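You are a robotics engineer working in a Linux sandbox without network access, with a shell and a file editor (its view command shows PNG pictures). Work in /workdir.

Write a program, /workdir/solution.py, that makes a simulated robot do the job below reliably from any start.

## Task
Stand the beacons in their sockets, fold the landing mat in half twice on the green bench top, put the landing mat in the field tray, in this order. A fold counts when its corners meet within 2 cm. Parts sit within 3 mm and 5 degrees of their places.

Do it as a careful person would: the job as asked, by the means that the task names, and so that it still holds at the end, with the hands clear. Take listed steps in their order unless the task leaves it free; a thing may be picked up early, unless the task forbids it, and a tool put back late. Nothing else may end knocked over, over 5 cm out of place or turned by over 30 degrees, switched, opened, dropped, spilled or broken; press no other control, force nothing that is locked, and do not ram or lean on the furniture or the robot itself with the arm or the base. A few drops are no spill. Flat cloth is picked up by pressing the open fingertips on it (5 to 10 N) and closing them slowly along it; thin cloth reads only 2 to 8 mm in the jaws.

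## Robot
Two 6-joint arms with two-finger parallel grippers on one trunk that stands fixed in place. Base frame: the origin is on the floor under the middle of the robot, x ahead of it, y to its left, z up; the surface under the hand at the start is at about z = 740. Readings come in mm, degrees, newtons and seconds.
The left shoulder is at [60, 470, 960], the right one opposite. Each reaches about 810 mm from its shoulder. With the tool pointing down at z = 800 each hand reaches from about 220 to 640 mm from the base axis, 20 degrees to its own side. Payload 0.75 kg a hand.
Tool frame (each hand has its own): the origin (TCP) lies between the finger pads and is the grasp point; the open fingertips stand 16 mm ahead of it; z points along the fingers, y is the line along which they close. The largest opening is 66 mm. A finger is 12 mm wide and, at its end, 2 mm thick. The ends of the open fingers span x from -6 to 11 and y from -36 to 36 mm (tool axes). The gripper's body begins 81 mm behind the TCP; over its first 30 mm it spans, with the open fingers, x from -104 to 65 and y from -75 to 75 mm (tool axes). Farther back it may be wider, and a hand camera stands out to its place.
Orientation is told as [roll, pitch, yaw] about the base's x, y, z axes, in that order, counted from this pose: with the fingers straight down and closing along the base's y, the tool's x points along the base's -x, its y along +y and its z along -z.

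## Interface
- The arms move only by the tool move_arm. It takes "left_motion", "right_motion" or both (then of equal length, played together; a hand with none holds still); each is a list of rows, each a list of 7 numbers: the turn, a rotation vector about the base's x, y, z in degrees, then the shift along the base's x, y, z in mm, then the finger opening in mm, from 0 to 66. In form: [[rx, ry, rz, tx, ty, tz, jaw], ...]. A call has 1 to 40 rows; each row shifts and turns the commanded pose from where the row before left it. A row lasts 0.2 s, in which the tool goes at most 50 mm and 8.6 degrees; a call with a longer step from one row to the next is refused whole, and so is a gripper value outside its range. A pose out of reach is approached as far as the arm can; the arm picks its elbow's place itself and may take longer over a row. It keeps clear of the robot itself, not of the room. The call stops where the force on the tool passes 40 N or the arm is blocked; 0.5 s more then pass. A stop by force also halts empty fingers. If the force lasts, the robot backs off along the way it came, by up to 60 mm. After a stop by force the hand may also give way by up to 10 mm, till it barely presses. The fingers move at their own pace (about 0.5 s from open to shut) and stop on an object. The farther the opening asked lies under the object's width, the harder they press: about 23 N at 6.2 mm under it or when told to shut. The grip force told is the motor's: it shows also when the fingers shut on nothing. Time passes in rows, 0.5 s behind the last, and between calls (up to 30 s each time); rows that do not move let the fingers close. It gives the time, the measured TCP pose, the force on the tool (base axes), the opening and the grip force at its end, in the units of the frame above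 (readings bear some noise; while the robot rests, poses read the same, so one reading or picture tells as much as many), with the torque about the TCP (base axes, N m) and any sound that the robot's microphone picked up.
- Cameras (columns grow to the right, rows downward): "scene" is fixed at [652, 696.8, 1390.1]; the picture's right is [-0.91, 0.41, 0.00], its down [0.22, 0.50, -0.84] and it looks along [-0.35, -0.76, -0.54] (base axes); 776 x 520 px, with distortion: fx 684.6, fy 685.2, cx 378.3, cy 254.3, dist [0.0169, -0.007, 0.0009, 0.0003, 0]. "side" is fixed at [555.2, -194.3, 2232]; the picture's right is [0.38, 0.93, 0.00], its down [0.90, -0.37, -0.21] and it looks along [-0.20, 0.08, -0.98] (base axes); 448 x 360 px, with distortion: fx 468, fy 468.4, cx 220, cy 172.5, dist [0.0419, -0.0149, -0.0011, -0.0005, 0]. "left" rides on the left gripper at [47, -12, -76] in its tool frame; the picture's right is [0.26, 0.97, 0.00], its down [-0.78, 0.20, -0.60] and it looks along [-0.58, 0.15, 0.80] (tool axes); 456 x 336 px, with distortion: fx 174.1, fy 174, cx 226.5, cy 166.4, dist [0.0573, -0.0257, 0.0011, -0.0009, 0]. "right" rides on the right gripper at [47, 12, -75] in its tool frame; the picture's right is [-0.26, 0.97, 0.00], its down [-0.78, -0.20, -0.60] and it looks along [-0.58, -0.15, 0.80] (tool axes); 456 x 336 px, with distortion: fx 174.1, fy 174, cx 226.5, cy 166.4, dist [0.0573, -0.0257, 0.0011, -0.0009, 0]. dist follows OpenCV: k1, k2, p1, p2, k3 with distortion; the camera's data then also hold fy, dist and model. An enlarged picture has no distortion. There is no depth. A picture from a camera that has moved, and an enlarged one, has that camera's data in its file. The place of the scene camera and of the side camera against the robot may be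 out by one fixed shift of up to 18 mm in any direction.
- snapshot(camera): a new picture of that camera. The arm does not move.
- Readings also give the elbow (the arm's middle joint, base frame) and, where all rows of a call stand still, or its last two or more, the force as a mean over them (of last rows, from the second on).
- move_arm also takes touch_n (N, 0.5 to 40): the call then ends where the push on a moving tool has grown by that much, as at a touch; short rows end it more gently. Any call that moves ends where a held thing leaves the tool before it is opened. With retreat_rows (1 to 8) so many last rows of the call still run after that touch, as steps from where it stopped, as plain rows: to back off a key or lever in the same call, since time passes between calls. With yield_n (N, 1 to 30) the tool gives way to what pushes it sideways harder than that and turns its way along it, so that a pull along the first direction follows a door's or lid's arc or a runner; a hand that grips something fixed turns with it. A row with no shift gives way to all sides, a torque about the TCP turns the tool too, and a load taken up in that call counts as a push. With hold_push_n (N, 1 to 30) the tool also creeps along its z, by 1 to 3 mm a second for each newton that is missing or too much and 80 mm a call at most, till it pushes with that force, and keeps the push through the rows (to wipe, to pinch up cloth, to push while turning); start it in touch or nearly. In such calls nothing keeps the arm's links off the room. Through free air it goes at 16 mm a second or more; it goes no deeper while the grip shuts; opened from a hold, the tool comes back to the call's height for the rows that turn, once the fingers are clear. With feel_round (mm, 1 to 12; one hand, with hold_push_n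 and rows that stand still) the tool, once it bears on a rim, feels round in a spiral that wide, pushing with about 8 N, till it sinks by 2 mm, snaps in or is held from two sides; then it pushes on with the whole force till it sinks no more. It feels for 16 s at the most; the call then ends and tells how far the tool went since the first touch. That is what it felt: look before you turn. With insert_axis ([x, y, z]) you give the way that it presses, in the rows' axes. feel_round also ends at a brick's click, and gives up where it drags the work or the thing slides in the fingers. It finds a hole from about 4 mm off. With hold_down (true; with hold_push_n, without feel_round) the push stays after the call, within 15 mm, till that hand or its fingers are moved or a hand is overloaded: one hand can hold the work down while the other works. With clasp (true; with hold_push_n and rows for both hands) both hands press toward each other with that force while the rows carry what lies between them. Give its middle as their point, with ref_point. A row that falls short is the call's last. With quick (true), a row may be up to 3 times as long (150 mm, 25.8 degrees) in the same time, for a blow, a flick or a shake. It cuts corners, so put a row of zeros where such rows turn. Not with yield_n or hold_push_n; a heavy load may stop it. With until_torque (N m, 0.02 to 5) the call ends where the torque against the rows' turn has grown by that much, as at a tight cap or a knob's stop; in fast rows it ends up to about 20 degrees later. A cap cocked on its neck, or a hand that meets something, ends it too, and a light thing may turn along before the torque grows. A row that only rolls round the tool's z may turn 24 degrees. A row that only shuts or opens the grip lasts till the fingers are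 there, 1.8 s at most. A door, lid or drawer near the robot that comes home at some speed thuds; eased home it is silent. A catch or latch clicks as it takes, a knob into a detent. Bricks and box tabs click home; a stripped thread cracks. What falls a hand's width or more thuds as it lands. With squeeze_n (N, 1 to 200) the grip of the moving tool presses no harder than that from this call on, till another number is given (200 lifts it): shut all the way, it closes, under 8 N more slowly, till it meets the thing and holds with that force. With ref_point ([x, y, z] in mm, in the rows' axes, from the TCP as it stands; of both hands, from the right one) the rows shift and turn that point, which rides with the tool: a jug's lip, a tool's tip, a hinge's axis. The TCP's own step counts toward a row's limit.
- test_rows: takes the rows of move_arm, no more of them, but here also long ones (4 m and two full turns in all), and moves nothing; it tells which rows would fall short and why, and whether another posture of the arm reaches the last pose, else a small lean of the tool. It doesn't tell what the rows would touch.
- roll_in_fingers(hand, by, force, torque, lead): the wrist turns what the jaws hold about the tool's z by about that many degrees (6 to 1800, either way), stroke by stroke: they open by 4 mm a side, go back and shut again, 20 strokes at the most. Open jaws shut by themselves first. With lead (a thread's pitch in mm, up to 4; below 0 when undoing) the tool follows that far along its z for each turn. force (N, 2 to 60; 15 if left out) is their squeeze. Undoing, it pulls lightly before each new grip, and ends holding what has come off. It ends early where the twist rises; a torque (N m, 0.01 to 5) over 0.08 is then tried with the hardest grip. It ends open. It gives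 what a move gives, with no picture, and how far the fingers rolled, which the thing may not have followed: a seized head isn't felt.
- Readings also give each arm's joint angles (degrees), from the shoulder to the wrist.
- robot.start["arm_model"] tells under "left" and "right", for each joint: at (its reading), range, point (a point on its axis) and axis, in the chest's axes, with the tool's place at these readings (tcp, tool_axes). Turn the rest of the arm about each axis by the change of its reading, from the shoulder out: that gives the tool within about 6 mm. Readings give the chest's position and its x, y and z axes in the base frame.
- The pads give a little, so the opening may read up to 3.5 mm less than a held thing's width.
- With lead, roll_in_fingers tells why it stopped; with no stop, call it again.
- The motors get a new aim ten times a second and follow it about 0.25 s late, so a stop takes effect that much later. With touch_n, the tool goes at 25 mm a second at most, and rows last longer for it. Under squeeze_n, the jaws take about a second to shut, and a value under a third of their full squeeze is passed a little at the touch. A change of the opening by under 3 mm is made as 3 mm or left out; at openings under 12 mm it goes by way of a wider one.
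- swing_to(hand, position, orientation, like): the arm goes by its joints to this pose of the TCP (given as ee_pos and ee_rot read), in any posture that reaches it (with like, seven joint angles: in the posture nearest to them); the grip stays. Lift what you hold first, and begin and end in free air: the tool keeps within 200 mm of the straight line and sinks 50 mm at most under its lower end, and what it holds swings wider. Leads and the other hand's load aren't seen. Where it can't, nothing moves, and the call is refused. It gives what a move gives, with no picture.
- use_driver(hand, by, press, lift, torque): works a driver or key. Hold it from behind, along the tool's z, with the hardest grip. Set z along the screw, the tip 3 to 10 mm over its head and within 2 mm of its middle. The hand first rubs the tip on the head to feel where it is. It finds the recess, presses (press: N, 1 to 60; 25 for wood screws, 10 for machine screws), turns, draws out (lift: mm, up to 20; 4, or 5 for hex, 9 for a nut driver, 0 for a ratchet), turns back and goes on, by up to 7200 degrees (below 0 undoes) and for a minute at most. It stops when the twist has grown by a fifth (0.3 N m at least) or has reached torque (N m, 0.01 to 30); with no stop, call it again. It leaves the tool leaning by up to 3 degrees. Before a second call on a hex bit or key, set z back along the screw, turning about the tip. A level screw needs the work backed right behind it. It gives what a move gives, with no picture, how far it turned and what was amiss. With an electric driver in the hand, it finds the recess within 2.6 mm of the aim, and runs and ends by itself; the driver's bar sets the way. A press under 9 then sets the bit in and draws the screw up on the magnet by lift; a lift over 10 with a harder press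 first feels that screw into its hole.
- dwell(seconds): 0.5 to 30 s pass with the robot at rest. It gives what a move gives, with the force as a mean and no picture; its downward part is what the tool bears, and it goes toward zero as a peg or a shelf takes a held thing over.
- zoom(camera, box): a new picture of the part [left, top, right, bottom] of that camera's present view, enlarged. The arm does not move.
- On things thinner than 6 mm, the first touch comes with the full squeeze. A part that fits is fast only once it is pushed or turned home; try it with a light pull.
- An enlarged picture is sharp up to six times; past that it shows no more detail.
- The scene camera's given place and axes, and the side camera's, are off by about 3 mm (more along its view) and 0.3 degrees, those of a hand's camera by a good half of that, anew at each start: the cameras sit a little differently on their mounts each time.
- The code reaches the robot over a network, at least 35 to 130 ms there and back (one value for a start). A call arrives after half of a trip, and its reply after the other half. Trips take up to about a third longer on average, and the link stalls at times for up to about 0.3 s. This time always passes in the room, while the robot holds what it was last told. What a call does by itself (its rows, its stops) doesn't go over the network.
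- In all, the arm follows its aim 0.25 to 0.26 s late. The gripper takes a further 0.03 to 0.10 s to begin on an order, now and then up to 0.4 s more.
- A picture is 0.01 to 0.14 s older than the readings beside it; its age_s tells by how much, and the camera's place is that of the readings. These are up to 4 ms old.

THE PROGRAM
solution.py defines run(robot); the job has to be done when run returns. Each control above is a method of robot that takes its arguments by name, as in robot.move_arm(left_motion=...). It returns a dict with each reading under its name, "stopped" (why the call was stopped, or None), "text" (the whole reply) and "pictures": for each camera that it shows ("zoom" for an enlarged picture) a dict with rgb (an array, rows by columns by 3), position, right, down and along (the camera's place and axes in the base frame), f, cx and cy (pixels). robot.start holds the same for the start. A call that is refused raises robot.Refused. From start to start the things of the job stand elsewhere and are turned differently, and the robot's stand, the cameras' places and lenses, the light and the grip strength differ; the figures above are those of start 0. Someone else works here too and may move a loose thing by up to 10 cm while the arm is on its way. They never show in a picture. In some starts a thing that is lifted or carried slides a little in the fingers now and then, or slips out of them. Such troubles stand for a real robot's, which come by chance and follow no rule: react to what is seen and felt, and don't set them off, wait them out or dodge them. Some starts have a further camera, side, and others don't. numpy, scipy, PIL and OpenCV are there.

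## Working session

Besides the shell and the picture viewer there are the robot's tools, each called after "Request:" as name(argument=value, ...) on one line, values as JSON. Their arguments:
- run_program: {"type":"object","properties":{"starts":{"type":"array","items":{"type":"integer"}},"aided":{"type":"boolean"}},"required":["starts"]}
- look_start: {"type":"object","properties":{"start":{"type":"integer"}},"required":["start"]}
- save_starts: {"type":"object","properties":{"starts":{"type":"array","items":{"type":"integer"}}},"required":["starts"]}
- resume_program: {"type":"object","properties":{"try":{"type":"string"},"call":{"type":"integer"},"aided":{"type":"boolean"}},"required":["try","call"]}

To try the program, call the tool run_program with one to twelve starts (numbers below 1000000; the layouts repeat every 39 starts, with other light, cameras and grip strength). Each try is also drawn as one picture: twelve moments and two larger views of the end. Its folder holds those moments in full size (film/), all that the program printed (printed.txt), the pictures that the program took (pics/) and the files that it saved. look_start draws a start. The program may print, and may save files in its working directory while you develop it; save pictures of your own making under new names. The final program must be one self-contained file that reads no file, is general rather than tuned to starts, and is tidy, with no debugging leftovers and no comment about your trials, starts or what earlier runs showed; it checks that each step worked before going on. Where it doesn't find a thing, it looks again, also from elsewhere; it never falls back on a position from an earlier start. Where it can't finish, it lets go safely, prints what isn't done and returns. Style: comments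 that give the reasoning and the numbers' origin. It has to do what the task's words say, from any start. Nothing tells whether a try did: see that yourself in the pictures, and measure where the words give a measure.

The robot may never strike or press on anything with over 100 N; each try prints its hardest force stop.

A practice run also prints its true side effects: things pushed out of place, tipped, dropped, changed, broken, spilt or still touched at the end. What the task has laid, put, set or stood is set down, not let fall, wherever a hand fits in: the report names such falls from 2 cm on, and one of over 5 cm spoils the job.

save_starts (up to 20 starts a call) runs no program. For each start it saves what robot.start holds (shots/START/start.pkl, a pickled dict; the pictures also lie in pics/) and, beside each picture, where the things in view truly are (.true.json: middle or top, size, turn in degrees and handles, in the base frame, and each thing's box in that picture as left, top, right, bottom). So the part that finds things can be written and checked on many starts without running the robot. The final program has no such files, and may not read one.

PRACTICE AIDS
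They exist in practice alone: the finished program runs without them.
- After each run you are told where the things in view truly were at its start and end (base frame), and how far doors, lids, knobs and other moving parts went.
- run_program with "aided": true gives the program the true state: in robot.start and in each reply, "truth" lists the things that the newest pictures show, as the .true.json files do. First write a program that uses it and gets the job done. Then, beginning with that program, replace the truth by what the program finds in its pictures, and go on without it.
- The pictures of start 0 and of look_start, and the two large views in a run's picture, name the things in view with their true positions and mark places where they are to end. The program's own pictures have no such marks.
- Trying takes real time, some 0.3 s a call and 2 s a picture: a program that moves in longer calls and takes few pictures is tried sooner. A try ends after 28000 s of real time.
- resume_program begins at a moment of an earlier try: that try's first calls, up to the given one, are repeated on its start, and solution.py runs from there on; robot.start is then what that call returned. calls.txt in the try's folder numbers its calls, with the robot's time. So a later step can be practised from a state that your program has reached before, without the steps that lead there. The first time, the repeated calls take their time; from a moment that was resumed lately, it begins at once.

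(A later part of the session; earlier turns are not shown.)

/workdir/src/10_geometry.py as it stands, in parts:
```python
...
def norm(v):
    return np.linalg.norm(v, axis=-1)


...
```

```bash
cd /workdir && for r in 024 027; do for s in 1 3 6 7 11 14 16 17 19 20 24 33; do echo "== $r $s"; awk '/^F1 /{f=1} f' runs/${r}_start$s/log.txt | grep -E "^(F2 holds|  LEVEL|PINCH)" | head -4 | sed 's/, /,/g; s/\[(.*//; s/spare.*true/true/' | tr '\n' ' ' | cut -c1-200; awk '/^F1 /{f=1} f' runs/${r}_start$s/log.txt | grep -m1 PINCH | sed 's/, /,/g'; done; done
```

```text
== 024 1
F2 holds [[371,-64],[470,-69]] 44 gap 46 true mid [493,-72,6] [477,-69,0]   LEVEL left z 5.5 off -5.4    LEVEL right z -1.6 off 2.8  PINCH  
PINCH [('left',1.8,21.5,4,[376,-74,764]),('right',1.8,20.7,1,[471,-66,759])]
== 024 3
F2 holds [[355,-59],[455,-58]] 36 gap 25 true mid [475,-61,4] [464,-58,0]   LEVEL left z 9.6 off -6.0    LEVEL right z 4.8 off -0.2  PINCH  
PINCH [('left',2.0,20.1,4,[358,-63,756]),('right',2.2,20.1,-1,[454,-58,759])]
== 024 6
F2 holds [[317,-67],[430,-70]] 34 gap 28 true mid [435,-68,8] [433,-62,0]   LEVEL left z 5.2 off -3.8    LEVEL right z 2.9 off 3.4  PINCH  
PINCH [('left',2.2,19.4,5,[322,-70,761]),('right',1.9,18.0,3,[434,-65,760])]
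== 024 7
F2 holds [[360,-68],[447,-71]] 44 gap 35 true mid [475,-71,8] [457,-68,0]   LEVEL left z 4.8 off -4.4    LEVEL right z 1.2 off 1.9  PINCH  
PINCH [('left',1.6,20.0,6,[365,-69,757]),('right',1.6,20.1,2,[449,-68,758])]
== 024 11
F2 holds [[371,-75],[470,-63]] 44 gap 47 true mid [494,-61,4] [491,-65,0]   LEVEL left z 8.0 off 2.8    LEVEL right z -1.4 off 0.6  PINCH  
PINCH [('left',2.1,19.4,1,[372,-71,759]),('right',1.9,19.5,-2,[468,-60,759])]
== 024 14
F2 holds [[352,-70],[451,-66]] 44 gap 46 true mid [458,-63,6] [452,-65,2]   LEVEL left z 7.5 off -7.4    LEVEL right z 2.6 off 3.3  PINCH  
PINCH [('left',1.9,17.5,4,[355,-74,755]),('right',2.2,17.8,4,[455,-59,757])]
== 024 16
F2 holds [[371,-78],[475,-76]] 44 gap 51 true mid [485,-77,4] [480,-75,0]   LEVEL left z 7.8 off -6.2    LEVEL right z 3.5 off 1.8  PINCH  
PINCH [('left',1.9,20.3,6,[378,-83,760]),('right',2.1,19.6,1,[475,-75,756])]
== 024 17
F2 holds [[343,-68],[444,-67]] 44 gap 48 true mid [455,-62,6] [451,-64,0]   LEVEL left z 7.0 off -4.9    LEVEL right z 0.3 off 3.0  PINCH  
PINCH [('left',2.0,14.6,5,[347,-69,755]),('right',2.0,14.0,3,[448,-61,761])]
== 024 19
F2 holds [[371,-60],[467,-60]] 44 gap 43 true mid [478,-59,6] [469,-61,0]   LEVEL left z 10.1 off -4.9    LEVEL right z 0.9 off -2.6  PINCH  
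PINCH [('left',1.8,23.1,4,[375,-61,755]),('right',1.8,22.9,-5,[462,-63,758])]
== 024 20
F2 holds [[340,-64],[430,-66]] 40 gap 27 true mid [446,-65,12] [438,-68,0]   LEVEL left z 8.2 off -8.6    LEVEL right z 0.5 off 3.3  PINCH  
PINCH [('left',1.9,19.5,7,[348,-71,760]),('right',1.9,21.9,3,[434,-61,759])]
== 024 24
F2 holds [[377,-63],[468,-59]] 44 gap 39 true mid [489,-59,10] [475,-62,0]   LEVEL left z 6.2 off -5.3    LEVEL right z 0.0 off -7.6  PINCH  
PINCH [('left',2.1,20.6,5,[383,-69,761]),('right',1.8,20.3,-9,[460,-66,761])]
== 024 33
F2 holds [[353,-77],[447,-60]] 44 gap 42 true mid [448,-64,6] [447,-70,0]   LEVEL left z 4.4 off -8.8    LEVEL right z -1.0 off 3.3  PINCH  
PINCH [('left',1.9,22.6,5,[358,-86,761]),('right',1.9,22.9,2,[448,-56,757])]
== 027 1
F2 holds [[356,-77],[454,-65]] 38 gap 28 true mid [468,-67,6] [463,-72,0]   LEVEL left z 4.3 off 0.7    LEVEL right z -2.5 off 3.6  PINCH  
PINCH [('left',1.8,21.1,5,[359,-72,755]),('right',2.1,19.9,5,[458,-60,758])]
== 027 3
F2 holds [[349,-62],[442,-59]] 38 gap 25 true mid [458,-66,5] [456,-64,0]   LEVEL left z 8.8 off -7.5    LEVEL right z 3.0 off 4.0  PINCH  
PINCH [('left',1.6,18.4,4,[352,-71,761]),('right',1.8,20.0,1,[445,-53,760])]
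== 027 6
F2 holds [[340,-66],[425,-68]] 42 gap 27 true mid [432,-67,10] [436,-67,0]   LEVEL left z 3.7 off -3.5    LEVEL right z 0.9 off 4.8  PINCH  
PINCH [('left',1.9,20.2,5,[345,-66,759]),('right',1.9,18.7,5,[430,-61,761])]
== 027 7
F2 holds [[347,-67],[448,-61]] 36 gap 26 true mid [453,-65,8] [460,-64,3]   LEVEL left z -2.1 off -5.5    LEVEL right z -1.0 off 3.1  PINCH  
PINCH [('left',1.8,19.6,4,[350,-69,755]),('right',1.8,20.0,4,[454,-54,760])]
== 027 11
F2 holds [[355,-57],[468,-54]] 34 gap 28 true mid [472,-56,4] [470,-57,0]   LEVEL left z 6.0 off -5.1    LEVEL right z -1.1 off 3.5  PINCH  
PINCH [('left',2.1,19.7,5,[360,-58,758]),('right',2.1,20.2,4,[471,-49,758])]
== 027 14
F2 holds [[348,-68],[445,-58]] 38 gap 28 true mid [453,-58,11] [451,-62,0]   LEVEL left z 5.7 off -6.1    LEVEL right z 3.4 off 2.9  PINCH  
PINCH [('left',1.9,17.6,4,[354,-75,763]),('right',1.9,17.8,4,[448,-52,758])]
== 027 16
F2 holds [[330,-80],[433,-60]] 36 gap 28 true mid [445,-63,4] [446,-66,0]   LEVEL left z 4.7 off 0.2    LEVEL right z 3.4 off 3.1  PINCH  
PINCH [('left',1.9,20.2,4,[333,-78,755]),('right',2.2,20.4,3,[436,-55,757])]
== 027 17
F2 holds [[340,-53],[436,-58]] 38 gap 26 true mid [447,-62,9] [449,-64,0]   LEVEL left z 3.1 off -4.8    LEVEL right z -1.9 off 2.8  PINCH  
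PINCH [('left',2.0,22.4,5,[344,-57,758]),('right',1.8,22.3,3,[436,-53,756])]
== 027 19
F2 holds [[350,-65],[448,-58]] 38 gap 29 true mid [452,-62,10] [451,-62,0]   LEVEL left z 7.6 off -5.8    LEVEL right z 0.8 off 2.4  PINCH  
PINCH [('left',2.3,18.6,6,[356,-70,759]),('right',2.1,21.1,2,[449,-54,757])]
== 027 20
F2 holds [[354,-56],[448,-62]] 38 gap 25 true mid [452,-64,6] [453,-64,0]   LEVEL left z 5.2 off -5.0    LEVEL right z 0.7 off 3.5  PINCH  
PINCH [('left',1.9,19.9,4,[357,-59,760]),('right',1.9,20.3,4,[453,-56,760])]
== 027 24
F2 holds [[362,-59],[458,-55]] 38 gap 26 true mid [475,-60,5] [469,-61,0]   LEVEL left z 4.1 off -5.4    LEVEL right z 2.3 off 1.9  PINCH  
PINCH [('left',1.8,20.1,5,[366,-63,755]),('right',1.8,20.0,1,[459,-50,759])]
== 027 33
F2 holds [[361,-66],[449,-64]] 40 gap 25 true mid [457,-62,14] [451,-62,0]   LEVEL left z 4.2 off -6.6    LEVEL right z 0.8 off 2.7  PINCH  
PINCH [('left',1.7,23.2,3,[364,-73,756]),('right',1.7,23.1,3,[452,-60,759])]
```

```bash
cd /workdir && cat > dev/reg.py <<'EOF'
import re, glob, ast, sys, numpy as np
np.set_printoptions(precision=0, suppress=True, linewidth=200)
def arr(s): return np.array(ast.literal_eval(s), float)
X = []
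for pat in sys.argv[1:]:
  for d in sorted(glob.glob('runs/%s_start*' % pat)):
    L = open(d + '/log.txt').read().splitlines()
    try:
        i = next(k for k, l in enumerate(L) if l.startswith('F1 '))
        F1 = arr(re.search(r'\[\[.*?\]\]', L[i]).group(0))
        holds = arr(re.search(r'\[\[.*?\]\]', next(l for l in L[i:] if l.startswith('F2 holds'))).group(0))
        off = [float(re.search(r'off (\S+)', l).group(1)) for l in L[i:] if l.startswith('  LEVEL')][:2]
        P = next(l for l in L[i:] if l.startswith('PINCH'))
        after = np.array([t[-1] for t in ast.literal_eval(P[6:])], float)
        H = next(l for l in L[i:] if l.startswith('HANG2')); Hc, Ht = [arr(x) for x in re.findall(r'\[\[.*?\]\]', H)]
        F = next(l for l in L[i:] if l.startswith('F2 [[')); F2 = arr(re.search(r'\[\[.*?\]\]', F).group(0))
        LA = next(l for l in L[i:] if l.startswith('LAID2')); Lc, Lt = [arr(x) for x in re.findall(r'\[\[.*?\]\]', LA)]
    except StopIteration: print(d, 'incomplete'); continue
    tips = holds + np.outer(off, [0, 1])
    a = tips[1, :2] - tips[0, :2]; span = np.linalg.norm(a); a /= span; b = np.array([-a[1], a[0]])
    u = (F1[:, :2] - tips[1, :2]) @ a; v = np.abs((F1[:, :2] - tips[1, :2]) @ b)
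    a2 = Lt[1, :2] - Lt[0, :2]; a2 /= np.linalg.norm(a2); b2 = np.array([-a2[1], a2[0]])
    u2 = (Lc[:, :2] - Lt[1, :2]) @ a2; v2 = np.abs((Lc[:, :2] - Lt[1, :2]) @ b2)
    uh = Hc[:, 0] - Ht[1, 0]; vh = np.linalg.norm(Hc[:, 1:] - Ht[1, 1:], axis=1)
    sense = np.sign((Lc[:, 1].mean() - Lt[1, 1])); ok = np.ptp(uh) < 70
    c = lambda w: w - w.mean()
    print('%-12s %+d span %3.0f' % (d[5:], sense, span), 'u', c(u), 'hang', c(uh), 'laid', c(u2), '| v', c(v), 'hang', c(vh), 'laid', c(v2), '' if ok else 'MISSED')
    if ok: X.append((u[0] - u[1], uh[0] - uh[1], u2[0] - u2[1], u[3] - u[2], uh[3] - uh[2], u2[3] - u2[2], sense))
X = np.array(X)
for k, n in ((0, 'outer'), (3, 'inner')):
    for j, m in ((1, 'hang'), (2, 'laid')):
        p = np.polyfit(X[:, k], X[:, k + j], 1); print(n, m, 'slope %.2f off %.1f' % tuple(p), 'sd raw %.1f resid %.1f' % (X[:, k + j].std(), (X[:, k + j] - np.polyval(p, X[:, k])).std()))
EOF
python3 dev/reg.py 024 027
```

```text
024_start1   +1 span  99 u [ 20.  -4. -14.  -2.] hang [ -2. -12.  15.  -0.] laid [ 12.  -3.   4. -12.] | v [-8.  5.  4. -1.] hang [-6.  2. -1.  5.] laid [  8. -16.  -2.  10.] 
024_start11  -1 span  99 u [-1.  4.  1. -4.] hang [ -4.  -4.  21. -13.] laid [ 19. -21.   5.  -4.] | v [-0.  0.  4. -4.] hang [ -2.   6.   7. -11.] laid [-25.  17.  16.  -8.] 
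024_start14  -1 span 100 u [ 31. -25. -20.  14.] hang [ 17. -28.   8.   3.] laid [ 39. -38.   2.  -4.] | v [-4. -2.  5.  1.] hang [-6. -7.  6.  7.] laid [-23.   6.  12.   5.] 
024_start16  +1 span 104 u [ 22. -17. -17.  12.] hang [ 18. -10.   0.  -9.] laid [ 20. -11.   3. -12.] | v [-6.  1.  3.  1.] hang [-3.  3. -1.  2.] laid [ 15.  -2. -15.   2.] 
024_start17  +1 span 101 u [ 9. -5. -8.  5.] hang [ 8. -6.  2. -4.] laid [ 8. -4.  2. -6.] | v [-1. -3.  2.  2.] hang [-0. -9.  4.  5.] laid [ 15. -16.  -5.   6.] 
024_start19  +1 span  96 u [ 14.  -5. -12.   3.] hang [ 20. -22.  -3.   6.] laid [ 22. -19.  -6.   4.] | v [ 3. -4. -0.  2.] hang [-6. -2.  6.  3.] laid [ 13. -19.  -6.  12.] 
024_start20  +1 span  91 u [ 21. -13. -22.  13.] hang [ 30.  37. -39. -27.] laid [ 42.  10. -23. -29.] | v [-8.  1.  9. -3.] hang [-35. -21.  35.  22.] laid [ -4. -27. -11.  42.] MISSED
024_start24  -1 span  91 u [ -1.  15.  -4. -10.] hang [ 14. -10.  -9.   6.] laid [ 47. -44.  -8.   6.] | v [ 7. -7. -4.  4.] hang [ 1.  3.  3. -7.] laid [-36.  10.  26.   0.] 
024_start3   -1 span 100 u [ 21. -10. -17.   6.] hang [ 20. -14.  -4.  -3.] laid [ 38. -27.  -6.  -5.] | v [-7.  2.  3.  2.] hang [-3.  2.  3. -1.] laid [-24.  14.  11.  -0.] 
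024_start33  -1 span  98 u [ 55. -52. -51.  49.] hang [ 23. -25. -11.  14.] laid [ 28. -28. -14.  14.] | v [ -6.   7.  12. -13.] hang [ 4. -5.  2. -0.] laid [-12.  13.  12. -12.] 
024_start6   -1 span 113 u [-1.  3. -1. -2.] hang [ -2.  10.  10. -19.] laid [  8.   2.   1. -11.] | v [-5. -2. -1.  7.] hang [-1. -1. -4.  6.] laid [-14.  12.   4.  -3.] 
024_start7   +1 span  87 u [ 16.   1. -13.  -4.] hang [ 50.  61. -49. -62.] laid [ 40.  31. -21. -50.] | v [-5.  0.  2.  3.] hang [-26. -29.  34.  20.] laid [ 12.  -5. -30.  23.] MISSED
027_start1   +1 span  99 u [12. -7. -6.  1.] hang [10. -9. -2.  0.] laid [10. -8. -4.  2.] | v [ -8.   7.  12. -11.] hang [-11.   7.  18. -15.] laid [ -2.  -4.  14. -10.] 
027_start11  +1 span 114 u [10. -8. -9.  7.] hang [-0. -5.  8. -2.] laid [ 2. -8. 11. -4.] | v [-7.  4.  8. -5.] hang [-7.  5.  5. -3.] laid [ 1. -4.  2.  0.] 
027_start14  +1 span  99 u [ 26. -23. -27.  24.] hang [ 22.  10. -16. -14.] laid [ 37.  14. -24. -26.] | v [-5.  4.  8. -7.] hang [ -3. -14.   9.   8.] laid [  4. -14.   5.   6.] 
027_start16  +1 span 106 u [ 13. -13. -20.  21.] hang [ 30. -26.  -8.   4.] laid [ 22. -28.  -3.   8.] | v [-10.   6.  14.  -9.] hang [-3.  8. -6.  1.] laid [10. -8. -8.  7.] 
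027_start17  +1 span  96 u [-3.  1.  4. -2.] hang [  3.   0.  11. -14.] laid [  1.   1.   9. -10.] | v [-7.  7.  8. -9.] hang [-13.  -1.  17.  -2.] laid [-5. -9. 17. -2.] 
027_start19  +1 span  99 u [ 12. -11. -15.  14.] hang [ 12. -18.   8.  -2.] laid [ 15. -16.   8.  -7.] | v [-7.  8.  6. -7.] hang [-7.  3.  8. -4.] laid [ 11. -17.  -1.   7.] 
027_start20  +1 span  94 u [-9.  8.  3. -2.] hang [ -7.   6.  11. -11.] laid [ 14. -13.   5.  -6.] | v [-10.   3.  10.  -3.] hang [-12.   1.   7.   3.] laid [ -3. -16.  11.   8.] 
027_start24  +1 span  97 u [ 20. -14. -20.  14.] hang [ 59.   4.  -5. -59.] laid [ 71.  -8.  -5. -57.] | v [ -6.  11.   7. -12.] hang [-22.  -6.  15.  14.] laid [ -1. -39.  19.  21.] MISSED
027_start3   +1 span  94 u [ 45. -43. -31.  30.] hang [ 38.  -3.  -7. -28.] laid [ 71. -16. -14. -41.] | v [-16.  12.  14.  -9.] hang [-30.  -6.  19.  17.] laid [ -1.   4. -18.  16.] 
027_start33  +1 span  89 u [ 7. -1. -6.  0.] hang [ 12.   0.  -2. -11.] laid [ 29. -14.  -8.  -7.] | v [-3.  1.  1.  0.] hang [-14.  -2.  16.   1.] laid [ 10. -22.  10.   3.] 
027_start6   +1 span  85 u [-2. -2.  4. -0.] hang [-12. -12.  24.  -0.] laid [ -4. -14.  19.  -1.] | v [-2.  7.  2. -7.] hang [ 3.  5. -0. -8.] laid [  7.   4.  -0. -11.] 
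027_start7   +1 span 102 u [  7. -15. -12.  19.] hang [ 62.  18. -55. -24.] laid [ 57.  25. -36. -45.] | v [-8.  7.  8. -7.] hang [-14. -14.  20.   8.] laid [ 12.  -2. -32.  22.] MISSED
outer hang slope 0.43 off 9.6 sd raw 19.7 resid 14.4
outer laid slope 0.35 off 28.2 sd raw 26.4 resid 24.0
inner hang slope 0.31 off -14.1 sd raw 15.3 resid 12.9
inner laid slope 0.17 off -8.9 sd raw 13.4 resid 12.5
```

```bash
cd /workdir && for s in 1 17 3 6 7 20 11 14 16 19 24 33; do echo "== $s"; grep -hE "^(VAR|FOLD1|F2=|F2 rel|S[0-9]=|S [0-9]|IN=|GAVE|  DOWN|  SHUT|  EASED|  aim)" runs/028_start$s/log.txt | sed 's/, /,/g' | cut -c1-150; done
```

```text
== 1
VAR 54.0 -8.0 back 50
  aim [[440,95],[425,-257]] insets [16,16]
FOLD1 err [-3,-4,12] [-4,-3,10] open 0.44
  DOWN [[1,316,10],[3,-33,0],[9,-30,0],[4,319,0]] tips [417,-221,0] spread 352
  SHUT 1.8 [[16,287,11],[-1,-5,0],[6,-4,0],[14,294,0]] tips [417,-220,0] spread 299
  EASED [[22,286,11],[-1,-8,13],[5,-15,0],[20,293,1]] tips [415,-222,16] spread 308
  aim [448,44] rel [[1,-4,1],[2,-8,8],[-138,-80,22],[-9,0,0]]
F2= [[37,9,3],[43,16,5],[-107,-38,19],[26,12,0]] at [411,0] spread 160 flat 159 open 0.17
F2 rel tips [[1,-33,3],[7,-26,5],[-144,-80,19],[-10,-30,0]]
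GAVE UP fold 2
== 17
VAR 66.0 -8.0 back 50
  aim [[436,113],[414,-243]] insets [15,13]
FOLD1 err [-7,-5,11] [-1,0,1] open 0.42
  DOWN [[6,308,7],[13,-43,1],[13,-43,0],[15,313,0]] tips [402,-199,0] spread 356
  SHUT 3.3 [[19,278,11],[10,-35,5],[10,-17,0],[25,281,0]] tips [403,-196,0] spread 316
  EASED [[28,275,12],[12,-34,16],[12,-26,0],[32,278,0]] tips [400,-199,16] spread 312
  aim [417,107] rel [[27,-49,19],[12,-31,6],[-87,-100,16],[12,-50,0]]
F2= [[44,10,13],[21,10,6],[-83,-35,19],[18,14,0]] at [410,32] spread 135 flat 135 open 0.17
F2 rel tips [[37,-64,13],[14,-64,6],[-90,-109,19],[11,-60,0]]
GAVE UP fold 2
== 3
VAR 66.0 3.0 back 50
  aim [[475,92],[442,-257]] insets [19,16]
FOLD1 err [7,-8,10] [6,0,9] open 0.47
  DOWN [[18,316,10],[0,-26,8],[-5,-26,0],[11,325,1]] tips [432,-223,0] spread 351
  SHUT 1.8 [[28,282,9],[-4,3,7],[-8,3,2],[21,285,0]] tips [434,-216,0] spread 284
  EASED [[33,278,8],[-4,3,23],[-8,2,18],[26,282,0]] tips [432,-219,16] spread 282
  aim [448,91] rel [[9,-56,0],[-2,0,24],[-5,3,19],[2,-58,0]]
F2= [[8,-15,1],[-4,14,14],[-3,15,6],[0,-15,0]] at [451,42] spread 34 flat 32 open 0.17
F2 rel tips [[10,-64,1],[-2,-35,14],[-1,-34,6],[2,-64,0]]
S 2 0 [448,57] [0.34,-0.94]
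  DOWN [[2,-3,1],[0,6,13],[-4,28,1],[-4,-4,0]] tips [456,30,0] spread 32
  SHUT 11 [[1,-1,1],[2,2,9],[1,12,1],[-6,-3,0]] tips [457,29,0] spread 17
S0= [[0,-1,1],[2,-5,13],[4,10,1],[-5,-5,0]] at [449,39] spread 19 flat 18 open 0.15
S 2 3 [453,49] [-0.51,-0.86]
  DOWN [[12,9,2],[11,6,9],[15,21,1],[6,6,0]] tips [441,26,0] spread 18
  SHUT 24 [[14,1,0],[7,-2,5],[9,9,1],[5,6,0]] tips [440,23,0] spread 12
S1= [[4,-5,1],[-1,-6,6],[1,10,1],[-5,0,0]] at [448,37] spread 17 flat 16 open 0.15
IN= [[7,-14,6],[8,37,18],[-2,23,10],[-14,-46,4]] at [498,-464] spread 86 flat 85 open 0.17
== 6
VAR 54.0 -8.0 plain 50
  aim [[404,89],[372,-255]] insets [19,15]
FOLD1 err [-13,-6,7] [-6,-5,5] open 0.39
  DOWN [[7,313,10],[5,-33,1],[11,-28,0],[20,318,2]] tips [362,-222,0] spread 352
  SHUT 2.2 [[16,285,11],[4,-5,1],[9,-3,0],[27,288,1]] tips [363,-220,0] spread 294
  EASED [[21,284,10],[4,-5,17],[9,-10,0],[33,288,0]] tips [361,-223,18] spread 299
  aim [380,43] rel [[1,3,8],[4,-4,10],[-47,-74,13],[13,2,0]]
F2= [[7,23,2],[9,9,5],[-36,-53,12],[21,21,0]] at [372,24] spread 94 flat 94 open 0.15
F2 rel tips [[0,4,2],[2,-10,5],[-43,-72,12],[14,2,0]]
GAVE UP fold 2
== 7
VAR 66.0 -8.0 plain 50
  aim [[432,95],[410,-250]] insets [15,16]
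FOLD1 err [-6,10,6] [-1,3,7] open 0.41
  DOWN [[16,312,6],[9,-39,4],[9,-42,0],[23,302,0]] tips [396,-210,0] spread 354
  SHUT 1.9 [[31,279,6],[8,-16,1],[5,-6,0],[35,268,0]] tips [397,-207,0] spread 296
  EASED [[37,278,6],[9,-16,15],[5,-15,0],[40,269,0]] tips [395,-211,17] spread 295
  aim [427,42] rel [[9,2,6],[6,-13,4],[-121,-91,25],[1,-12,0]]
F2= [[36,33,0],[32,9,1],[-95,-61,25],[28,18,0]] at [402,13] spread 163 flat 161 open 0.16
F2 rel tips [[9,3,0],[5,-21,1],[-121,-91,25],[1,-12,0]]
GAVE UP fold 2
== 20
VAR 66.0 3.0 plain 50
  aim [[434,96],[414,-244]] insets [14,18]
FOLD1 err [1,-2,5] [-9,9,14] open 0.43
  DOWN [[17,316,5],[-4,-20,13],[6,-29,0],[17,317,0]] tips [397,-213,0] spread 346
  SHUT 1.9 [[34,277,4],[-3,-3,22],[5,-2,2],[31,278,0]] tips [398,-209,0] spread 283
  EASED [[38,273,4],[-3,-2,41],[5,-2,20],[37,272,0]] tips [398,-211,19] spread 281
  aim [410,102] rel [[5,-61,5],[-5,-11,26],[4,-1,7],[4,-71,0]]
F2= [[2,-22,5],[-5,18,14],[2,35,1],[0,-30,0]] at [415,61] spread 65 flat 65 open 0.18
F2 rel tips [[5,-64,5],[-2,-24,14],[5,-7,1],[3,-72,0]]
S 2 3 [418,96] [-0.03,-1.0]
  DOWN [[1,-33,5],[-5,14,12],[2,30,1],[-3,-39,0]] tips [419,67,0] spread 69
  SHUT 13 [[-1,-21,4],[-6,-1,12],[2,15,1],[-2,-29,0]] tips [419,67,0] spread 44
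S0= [[2,-13,4],[-7,8,11],[2,27,1],[2,-21,0]] at [415,60] spread 48 flat 48 open 0.16
S 2 3 [418,87] [-0.0,-1.0]
  DOWN [[0,-12,2],[-7,11,12],[1,27,1],[0,-21,0]] tips [419,59,0] spread 48
  SHUT 11 [[3,-2,3],[-2,1,13],[2,6,0],[-1,-7,0]] tips [419,59,0] spread 15
S1= [[5,-6,2],[-5,6,11],[1,11,1],[-1,-11,0]] at [416,64] spread 22 flat 22 open 0.14
IN= [[-45,21,6],[-4,35,16],[24,20,9],[26,-75,4]] at [453,-438] spread 119 flat 119 open 0.15
== 11
VAR 54.0 -8.0 back 65
  aim [[460,107],[439,-244]] insets [16,19]
FOLD1 err [14,1,0] [-8,7,10] open 0.45
  DOWN [[14,314,0],[8,-29,2],[13,-35,0],[-1,311,0]] tips [429,-204,0] spread 349
  SHUT 1.9 [[24,285,1],[1,-10,7],[8,-2,0],[6,283,0]] tips [431,-203,0] spread 296
  EASED [[26,281,0],[3,-10,18],[8,-4,16],[11,278,0]] tips [430,-203,19] spread 293
  aim [434,108] rel [[10,-71,2],[-2,-8,7],[2,9,2],[-3,-84,0]]
F2= [[5,-17,2],[-1,17,5],[5,29,0],[-8,-29,0]] at [434,48] spread 60 flat 60 open 0.17
F2 rel tips [[7,-76,2],[1,-41,5],[7,-29,0],[-6,-88,0]]
S 2 3 [439,77] [-0.22,-0.98]
  DOWN [[7,-23,0],[3,11,1],[8,24,0],[-6,-35,0]] tips [433,52,0] spread 61
  SHUT 11 [[11,-3,0],[-2,-3,1],[5,8,0],[-2,-16,0]] tips [433,49,0] spread 25
S0= [[5,2,2],[-3,2,7],[5,11,1],[-6,-14,0]] at [431,55] spread 27 flat 27 open 0.15
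S 2 3 [436,65] [-0.37,-0.93]
  DOWN [[10,13,0],[1,14,1],[10,22,0],[-2,-1,0]] tips [429,40,0] spread 26
  SHUT 11 [[7,0,0],[-3,1,1],[3,4,0],[-1,2,0]] tips [429,38,0] spread 10
S1= [[3,-4,4],[-2,0,9],[4,7,1],[-6,-3,0]] at [431,49] spread 14 flat 14 open 0.13
IN= [[-1,-24,7],[1,35,22],[9,16,18],[-10,-28,4]] at [505,-459] spread 66 flat 64 open 0.17
== 14
VAR 66.0 -8.0 back 65
  aim [[432,78],[388,-261]] insets [15,16]
FOLD1 err [-6,2,14] [-20,4,5] open 0.44
  DOWN [[20,308,14],[-4,-35,1],[17,-40,0],[27,307,0]] tips [385,-220,0] spread 348
  SHUT 2.2 [[34,276,14],[-6,-2,0],[16,1,0],[38,273,0]] tips [386,-216,0] spread 282
  EASED [[39,271,14],[-7,-4,15],[16,-2,13],[43,268,0]] tips [386,-219,17] spread 279
  aim [405,84] rel [[16,-73,14],[-7,-3,5],[19,3,5],[15,-81,0]]
F2= [[2,-27,13],[-15,25,4],[13,32,0],[0,-30,0]] at [413,18] spread 62 flat 62 open 0.16
F2 rel tips [[12,-92,13],[-6,-41,4],[22,-34,0],[10,-95,0]]
S 2 3 [426,49] [-0.2,-0.98]
  DOWN [[-5,-33,6],[-18,17,3],[6,24,0],[-10,-34,0]] tips [422,21,0] spread 60
  SHUT 12 [[-8,-34,10],[-23,3,4],[4,8,0],[-11,-36,0]] tips [424,23,0] spread 47
S0= [[3,-21,10],[-15,20,3],[12,24,0],[-1,-24,0]] at [413,11] spread 50 flat 50 open 0.16
S 2 3 [425,35] [-0.26,-0.96]
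  DOWN [[-2,-21,0],[-21,22,3],[7,26,0],[-8,-22,0]] tips [419,8,0] spread 50
  SHUT 13 [[2,-5,0],[-20,17,8],[0,7,0],[-4,-6,0]] tips [419,5,0] spread 32
S1= [[6,-8,5],[-16,17,6],[8,5,0],[2,-13,0]] at [414,13] spread 36 flat 35 open 0.16
IN= [[12,-17,5],[-28,41,19],[13,6,17],[4,-30,4]] at [473,-473] spread 78 flat 77 open 0.18
== 16
VAR 66.0 3.0 back 65
  aim [[426,99],[417,-248]] insets [19,16]
FOLD1 err [5,-4,12] [-8,14,27] open 0.41
  DOWN [[-3,320,13],[10,-14,27],[20,-28,0],[-8,324,0]] tips [410,-221,0] spread 353
  SHUT 2.1 [[18,284,11],[9,-3,28],[13,0,0],[9,288,0]] tips [411,-215,1] spread 292
  EASED [[25,280,11],[10,-4,42],[13,0,14],[16,284,0]] tips [409,-219,15] spread 291
  aim [398,102] rel [[33,-100,11],[9,-15,32],[13,0,9],[25,-96,0]]
F2= [[8,-34,11],[-5,20,21],[-3,39,0],[0,-25,0]] at [419,23] spread 75 flat 74 open 0.17
F2 rel tips [[30,-114,11],[16,-59,21],[18,-40,0],[22,-105,0]]
S 2 0 [415,62] [0.16,-0.99]
  DOWN [[8,-45,11],[-4,7,6],[-2,35,0],[0,-36,0]] tips [419,33,0] spread 82
  SHUT 12 [[7,-47,11],[-3,-6,0],[-1,28,0],[-2,-38,0]] tips [420,32,0] spread 76
S0= [[6,-32,11],[-3,14,1],[-1,42,0],[-3,-23,0]] at [421,18] spread 75 flat 74 open 0.17
S 2 0 [420,60] [0.09,-1.0]
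  DOWN [[5,-47,11],[-1,0,5],[0,27,0],[-4,-37,0]] tips [422,31,0] spread 74
  SHUT 12 [[2,-53,11],[2,-6,9],[2,10,0],[-6,-43,0]] tips [423,33,0] spread 64
S1= [[2,-31,11],[2,18,9],[1,35,0],[-5,-23,0]] at [422,12] spread 67 flat 66 open 0.17
IN= [[5,2,4],[13,17,19],[7,11,5],[-24,-29,4]] at [475,-404] spread 61 flat 59 open 0.13
== 19
VAR 54.0 -8.0 plain 65
  aim [[450,105],[423,-256]] insets [15,18]
FOLD1 err [16,-1,7] [-2,7,2] open 0.46
  DOWN [[37,321,7],[10,-25,2],[11,-31,0],[23,320,0]] tips [406,-220,0] spread 353
  SHUT 1.8 [[43,290,7],[1,-7,6],[9,-7,0],[28,290,0]] tips [407,-218,0] spread 301
  EASED [[50,287,7],[0,-6,20],[6,-13,0],[34,287,0]] tips [404,-221,15] spread 303
  aim [441,99] rel [[20,-60,4],[0,-12,15],[-149,-59,16],[-2,-57,0]]
F2= [[53,-12,4],[33,31,7],[-116,-11,15],[31,-9,0]] at [407,50] spread 169 flat 169 open 0.19
F2 rel tips [[20,-60,4],[1,-18,7],[-149,-59,15],[-2,-57,0]]
GAVE UP fold 2
== 24
VAR 66.0 -8.0 plain 65
  aim [[438,101],[393,-251]] insets [15,15]
FOLD1 err [14,-2,5] [3,2,10] open 0.42
  DOWN [[31,313,5],[7,-41,8],[3,-41,0],[18,315,0]] tips [397,-208,0] spread 356
  SHUT 2.1 [[39,280,4],[4,-16,1],[0,-6,0],[25,281,0]] tips [399,-204,0] spread 298
  EASED [[46,275,5],[6,-15,10],[0,-5,10],[32,275,0]] tips [397,-207,16] spread 293
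  aim [423,101] rel [[8,-78,5],[-2,-11,3],[-1,-1,12],[-9,-73,0]]
F2= [[9,-35,6],[-2,27,2],[0,39,10],[-8,-31,0]] at [422,60] spread 76 flat 76 open 0.17
F2 rel tips [[8,-77,6],[-3,-14,2],[-1,-2,10],[-9,-73,0]]
S 2 0 [422,99] [0.12,-0.99]
  DOWN [[6,-45,5],[-2,17,0],[-1,33,3],[-12,-43,0]] tips [426,71,0] spread 78
  SHUT 11 [[5,-49,5],[0,1,0],[1,16,3],[-13,-46,0]] tips [428,73,1] spread 65
S0= [[8,-29,5],[0,22,2],[1,36,3],[-10,-29,0]] at [424,58] spread 67 flat 67 open 0.17
S 2 3 [425,94] [-0.17,-0.99]
  DOWN [[10,-39,5],[6,13,0],[5,29,1],[-8,-39,0]] tips [424,67,0] spread 69
  SHUT 11 [[8,-41,6],[3,-1,0],[2,14,1],[-11,-41,0]] tips [426,70,0] spread 57
S1= [[9,-24,5],[1,19,1],[0,33,2],[-9,-27,0]] at [424,55] spread 61 flat 61 open 0.17
IN= [[2,-13,7],[6,13,6],[1,24,6],[-9,-25,4]] at [491,-456] spread 50 flat 50 open 0.14
== 33
VAR 66.0 3.0 plain 65
  aim [[452,92],[421,-253]] insets [15,19]
FOLD1 err [9,-4,9] [0,2,12] open 0.44
  DOWN [[18,320,9],[3,-26,12],[5,-28,0],[9,324,0]] tips [414,-226,0] spread 352
  SHUT 1.9 [[30,281,9],[-4,-2,16],[0,-1,1],[21,283,0]] tips [416,-220,1] spread 287
  EASED [[38,275,9],[-3,-2,33],[1,-1,18],[29,278,0]] tips [415,-223,17] spread 284
  aim [430,92] rel [[15,-72,9],[-8,-7,24],[-2,0,12],[3,-76,0]]
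F2= [[12,-33,9],[-6,30,31],[-4,41,19],[-1,-37,0]] at [435,53] spread 80 flat 78 open 0.18
F2 rel tips [[16,-72,9],[-2,-9,31],[0,2,19],[3,-76,0]]
GAVE UP fold 2
```

```bash
cd /workdir && cat dev/kv.py; ls runs/028_start3/*.pkl; python3 dev/kv.py 4 420 0 $(for s in 3 20 11 14 16 24 33 7; do ls runs/028_start$s/k*_F2.pkl; done) $(for s in 3 20 11 14; do ls runs/028_start$s/k*_IN.pkl; done); for s in 3 20 11 33; do grep -E "^(AIM2|HELD2|F2 left|BEFORE2)" runs/028_start$s/log.txt | sed 's/, /,/g' | cut -c1-200; done
```

```text
#!/usr/bin/env python3
"""kv.py ncols width view_index pkl... -> view/a.png (view_index may be a comma list; pN = plan of view N)"""
import sys, pickle, cv2, numpy as np, os
exec(open('/workdir/dev/lib.py').read())
def load(f):
    d = pickle.load(open(f, 'rb')); vs = []
    for w in d['views']:
        v = View.__new__(View); v.__dict__.update(w); vs.append(v)
    d['views'] = vs; return d
if __name__ == '__main__':
    nc, w, idx = int(sys.argv[1]), int(sys.argv[2]), sys.argv[3].split(','); ims = []
    for f in sys.argv[4:]:
        d = load(f)
        for i in idx:
            if i[0] == 'p':
                v = d['views'][int(i[1:])]; o = d['own'][:, :2]; c = (o.min(0) + o.max(0)) / 2; h = np.array([max(130, np.ptp(o[:, 0]) / 2 + 50), max(130, np.ptp(o[:, 1]) / 2 + 40)])
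                if 'fold1' in f: c[0] += 70
                if 'fold2' in f or 'gath' in f or 'end' in f: c += [60, -60]
                P = Plan([v], c - h, c + h); im = np.clip(P.rgb, 0, 255).astype(np.uint8)
                for k, p in enumerate(o): cv2.circle(im, tuple(int(x) for x in p - P.low), 2, [(0, 0, 255), (0, 255, 255), (255, 0, 255), (255, 255, 0)][k], -1)
                im = np.ascontiguousarray(im.transpose(1, 0, 2)[::-1, ::-1])
            else: im = d['views'][int(i)].rgb
            im = cv2.resize(im[..., ::-1], (w, int(im.shape[0] * w / im.shape[1])), interpolation=cv2.INTER_AREA if w < im.shape[1] else cv2.INTER_CUBIC)
            cv2.putText(im, f.split('/')[-2].split('start')[-1] + ' ' + os.path.basename(f)[:-4], (3, 14), 0, 0.45, (0, 255, 255), 1); ims.append(im)
    H = max(i.shape[0] for i in ims); ims = [np.pad(i, ((0, H - i.shape[0]), (0, 0), (0, 0))) for i in ims]
    while len(ims) % nc: ims.append(np.zeros_like(ims[0]))
    cv2.imwrite('/workdir/view/a.png', np.vstack([np.hstack(ims[r:r + nc]) for r in range(0, len(ims), nc)]))
runs/028_start3/k01_LAID.pkl
runs/028_start3/k02_BEFORE.pkl
runs/028_start3/k03_F1.pkl
runs/028_start3/k04_HELD2.pkl
runs/028_start3/k05_BEFORE2.pkl
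runs/028_start3/k06_F2.pkl
runs/028_start3/k07_S0.pkl
runs/028_start3/k08_S1.pkl
runs/028_start3/k09_SPINE.pkl
runs/028_start3/k10_IN.pkl
runs/028_start3/k11_JIG.pkl
F2 left [288,-201] -74 gap 40 spare 9 stand 17
HELD2 [[460,41,10],[430,-213,32],[426,-213,28],[453,46,0]] tips [[319,-203,17],[434,-217,25]] far 262 open 0.39
AIM2 False [456,91] true [[453,35,9],[444,-37,155],[440,-37,150],[452,37,0]] tips [444,-51,871] gap 19
AIM2 False [456,91] true [[453,36,7],[441,39,109],[437,40,105],[450,35,0]] tips [447,34,840] gap 28
BEFORE2 [[458,35,0],[447,92,24],[444,95,19],[451,33,0]] tips [[355,258,135],[449,92,14]] far 64 open 0.18
F2 left [261,-194] -90 gap 23 spare 16 stand 18
HELD2 [[426,47,3],[395,-213,48],[402,-211,26],[426,46,0]] tips [[285,-202,20],[398,-210,25]] far 258 open 0.35
AIM2 False [419,102] true [[425,42,4],[412,-45,158],[416,-42,136],[423,36,0]] tips [410,-39,877] gap 17
AIM2 False [419,102] true [[422,42,5],[408,32,116],[414,37,96],[420,35,0]] tips [407,40,839] gap 25
BEFORE2 [[418,42,5],[408,92,26],[417,102,7],[417,32,0]] tips [[323,264,138],[412,103,11]] far 70 open 0.17
F2 left [287,-191] -74 gap 33 spare 18 stand 16
HELD2 [[444,42,0],[436,-210,28],[435,-202,16],[428,42,0]] tips [[309,-193,18],[436,-200,31]] far 244 open 0.34
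AIM2 False [439,108] true [[444,32,2],[439,-46,134],[436,-37,121],[428,29,0]] tips [439,-34,875] gap 15
AIM2 False [439,108] true [[442,34,6],[432,38,94],[432,48,83],[428,28,0]] tips [433,47,839] gap 30
BEFORE2 [[442,35,2],[430,98,7],[434,115,2],[429,22,0]] tips [[327,267,138],[432,106,5]] far 93 open 0.19
F2 left [272,-208] -82 gap 25 spare 5 stand 14
HELD2 [[451,39,9],[413,-222,42],[417,-221,27],[440,41,1]] tips [[305,-206,15],[417,-220,27]] far 264 open 0.37
AIM2 False [438,92] true [[451,24,10],[425,-54,153],[428,-53,138],[440,25,0]] tips [428,-52,878] gap 19
AIM2 False [438,92] true [[448,17,9],[425,27,113],[428,31,99],[436,18,0]] tips [429,32,840] gap 23
BEFORE2 [[446,20,9],[423,85,24],[429,92,12],[434,16,0]] tips [[342,259,137],[431,92,13]] far 77 open 0.17
```

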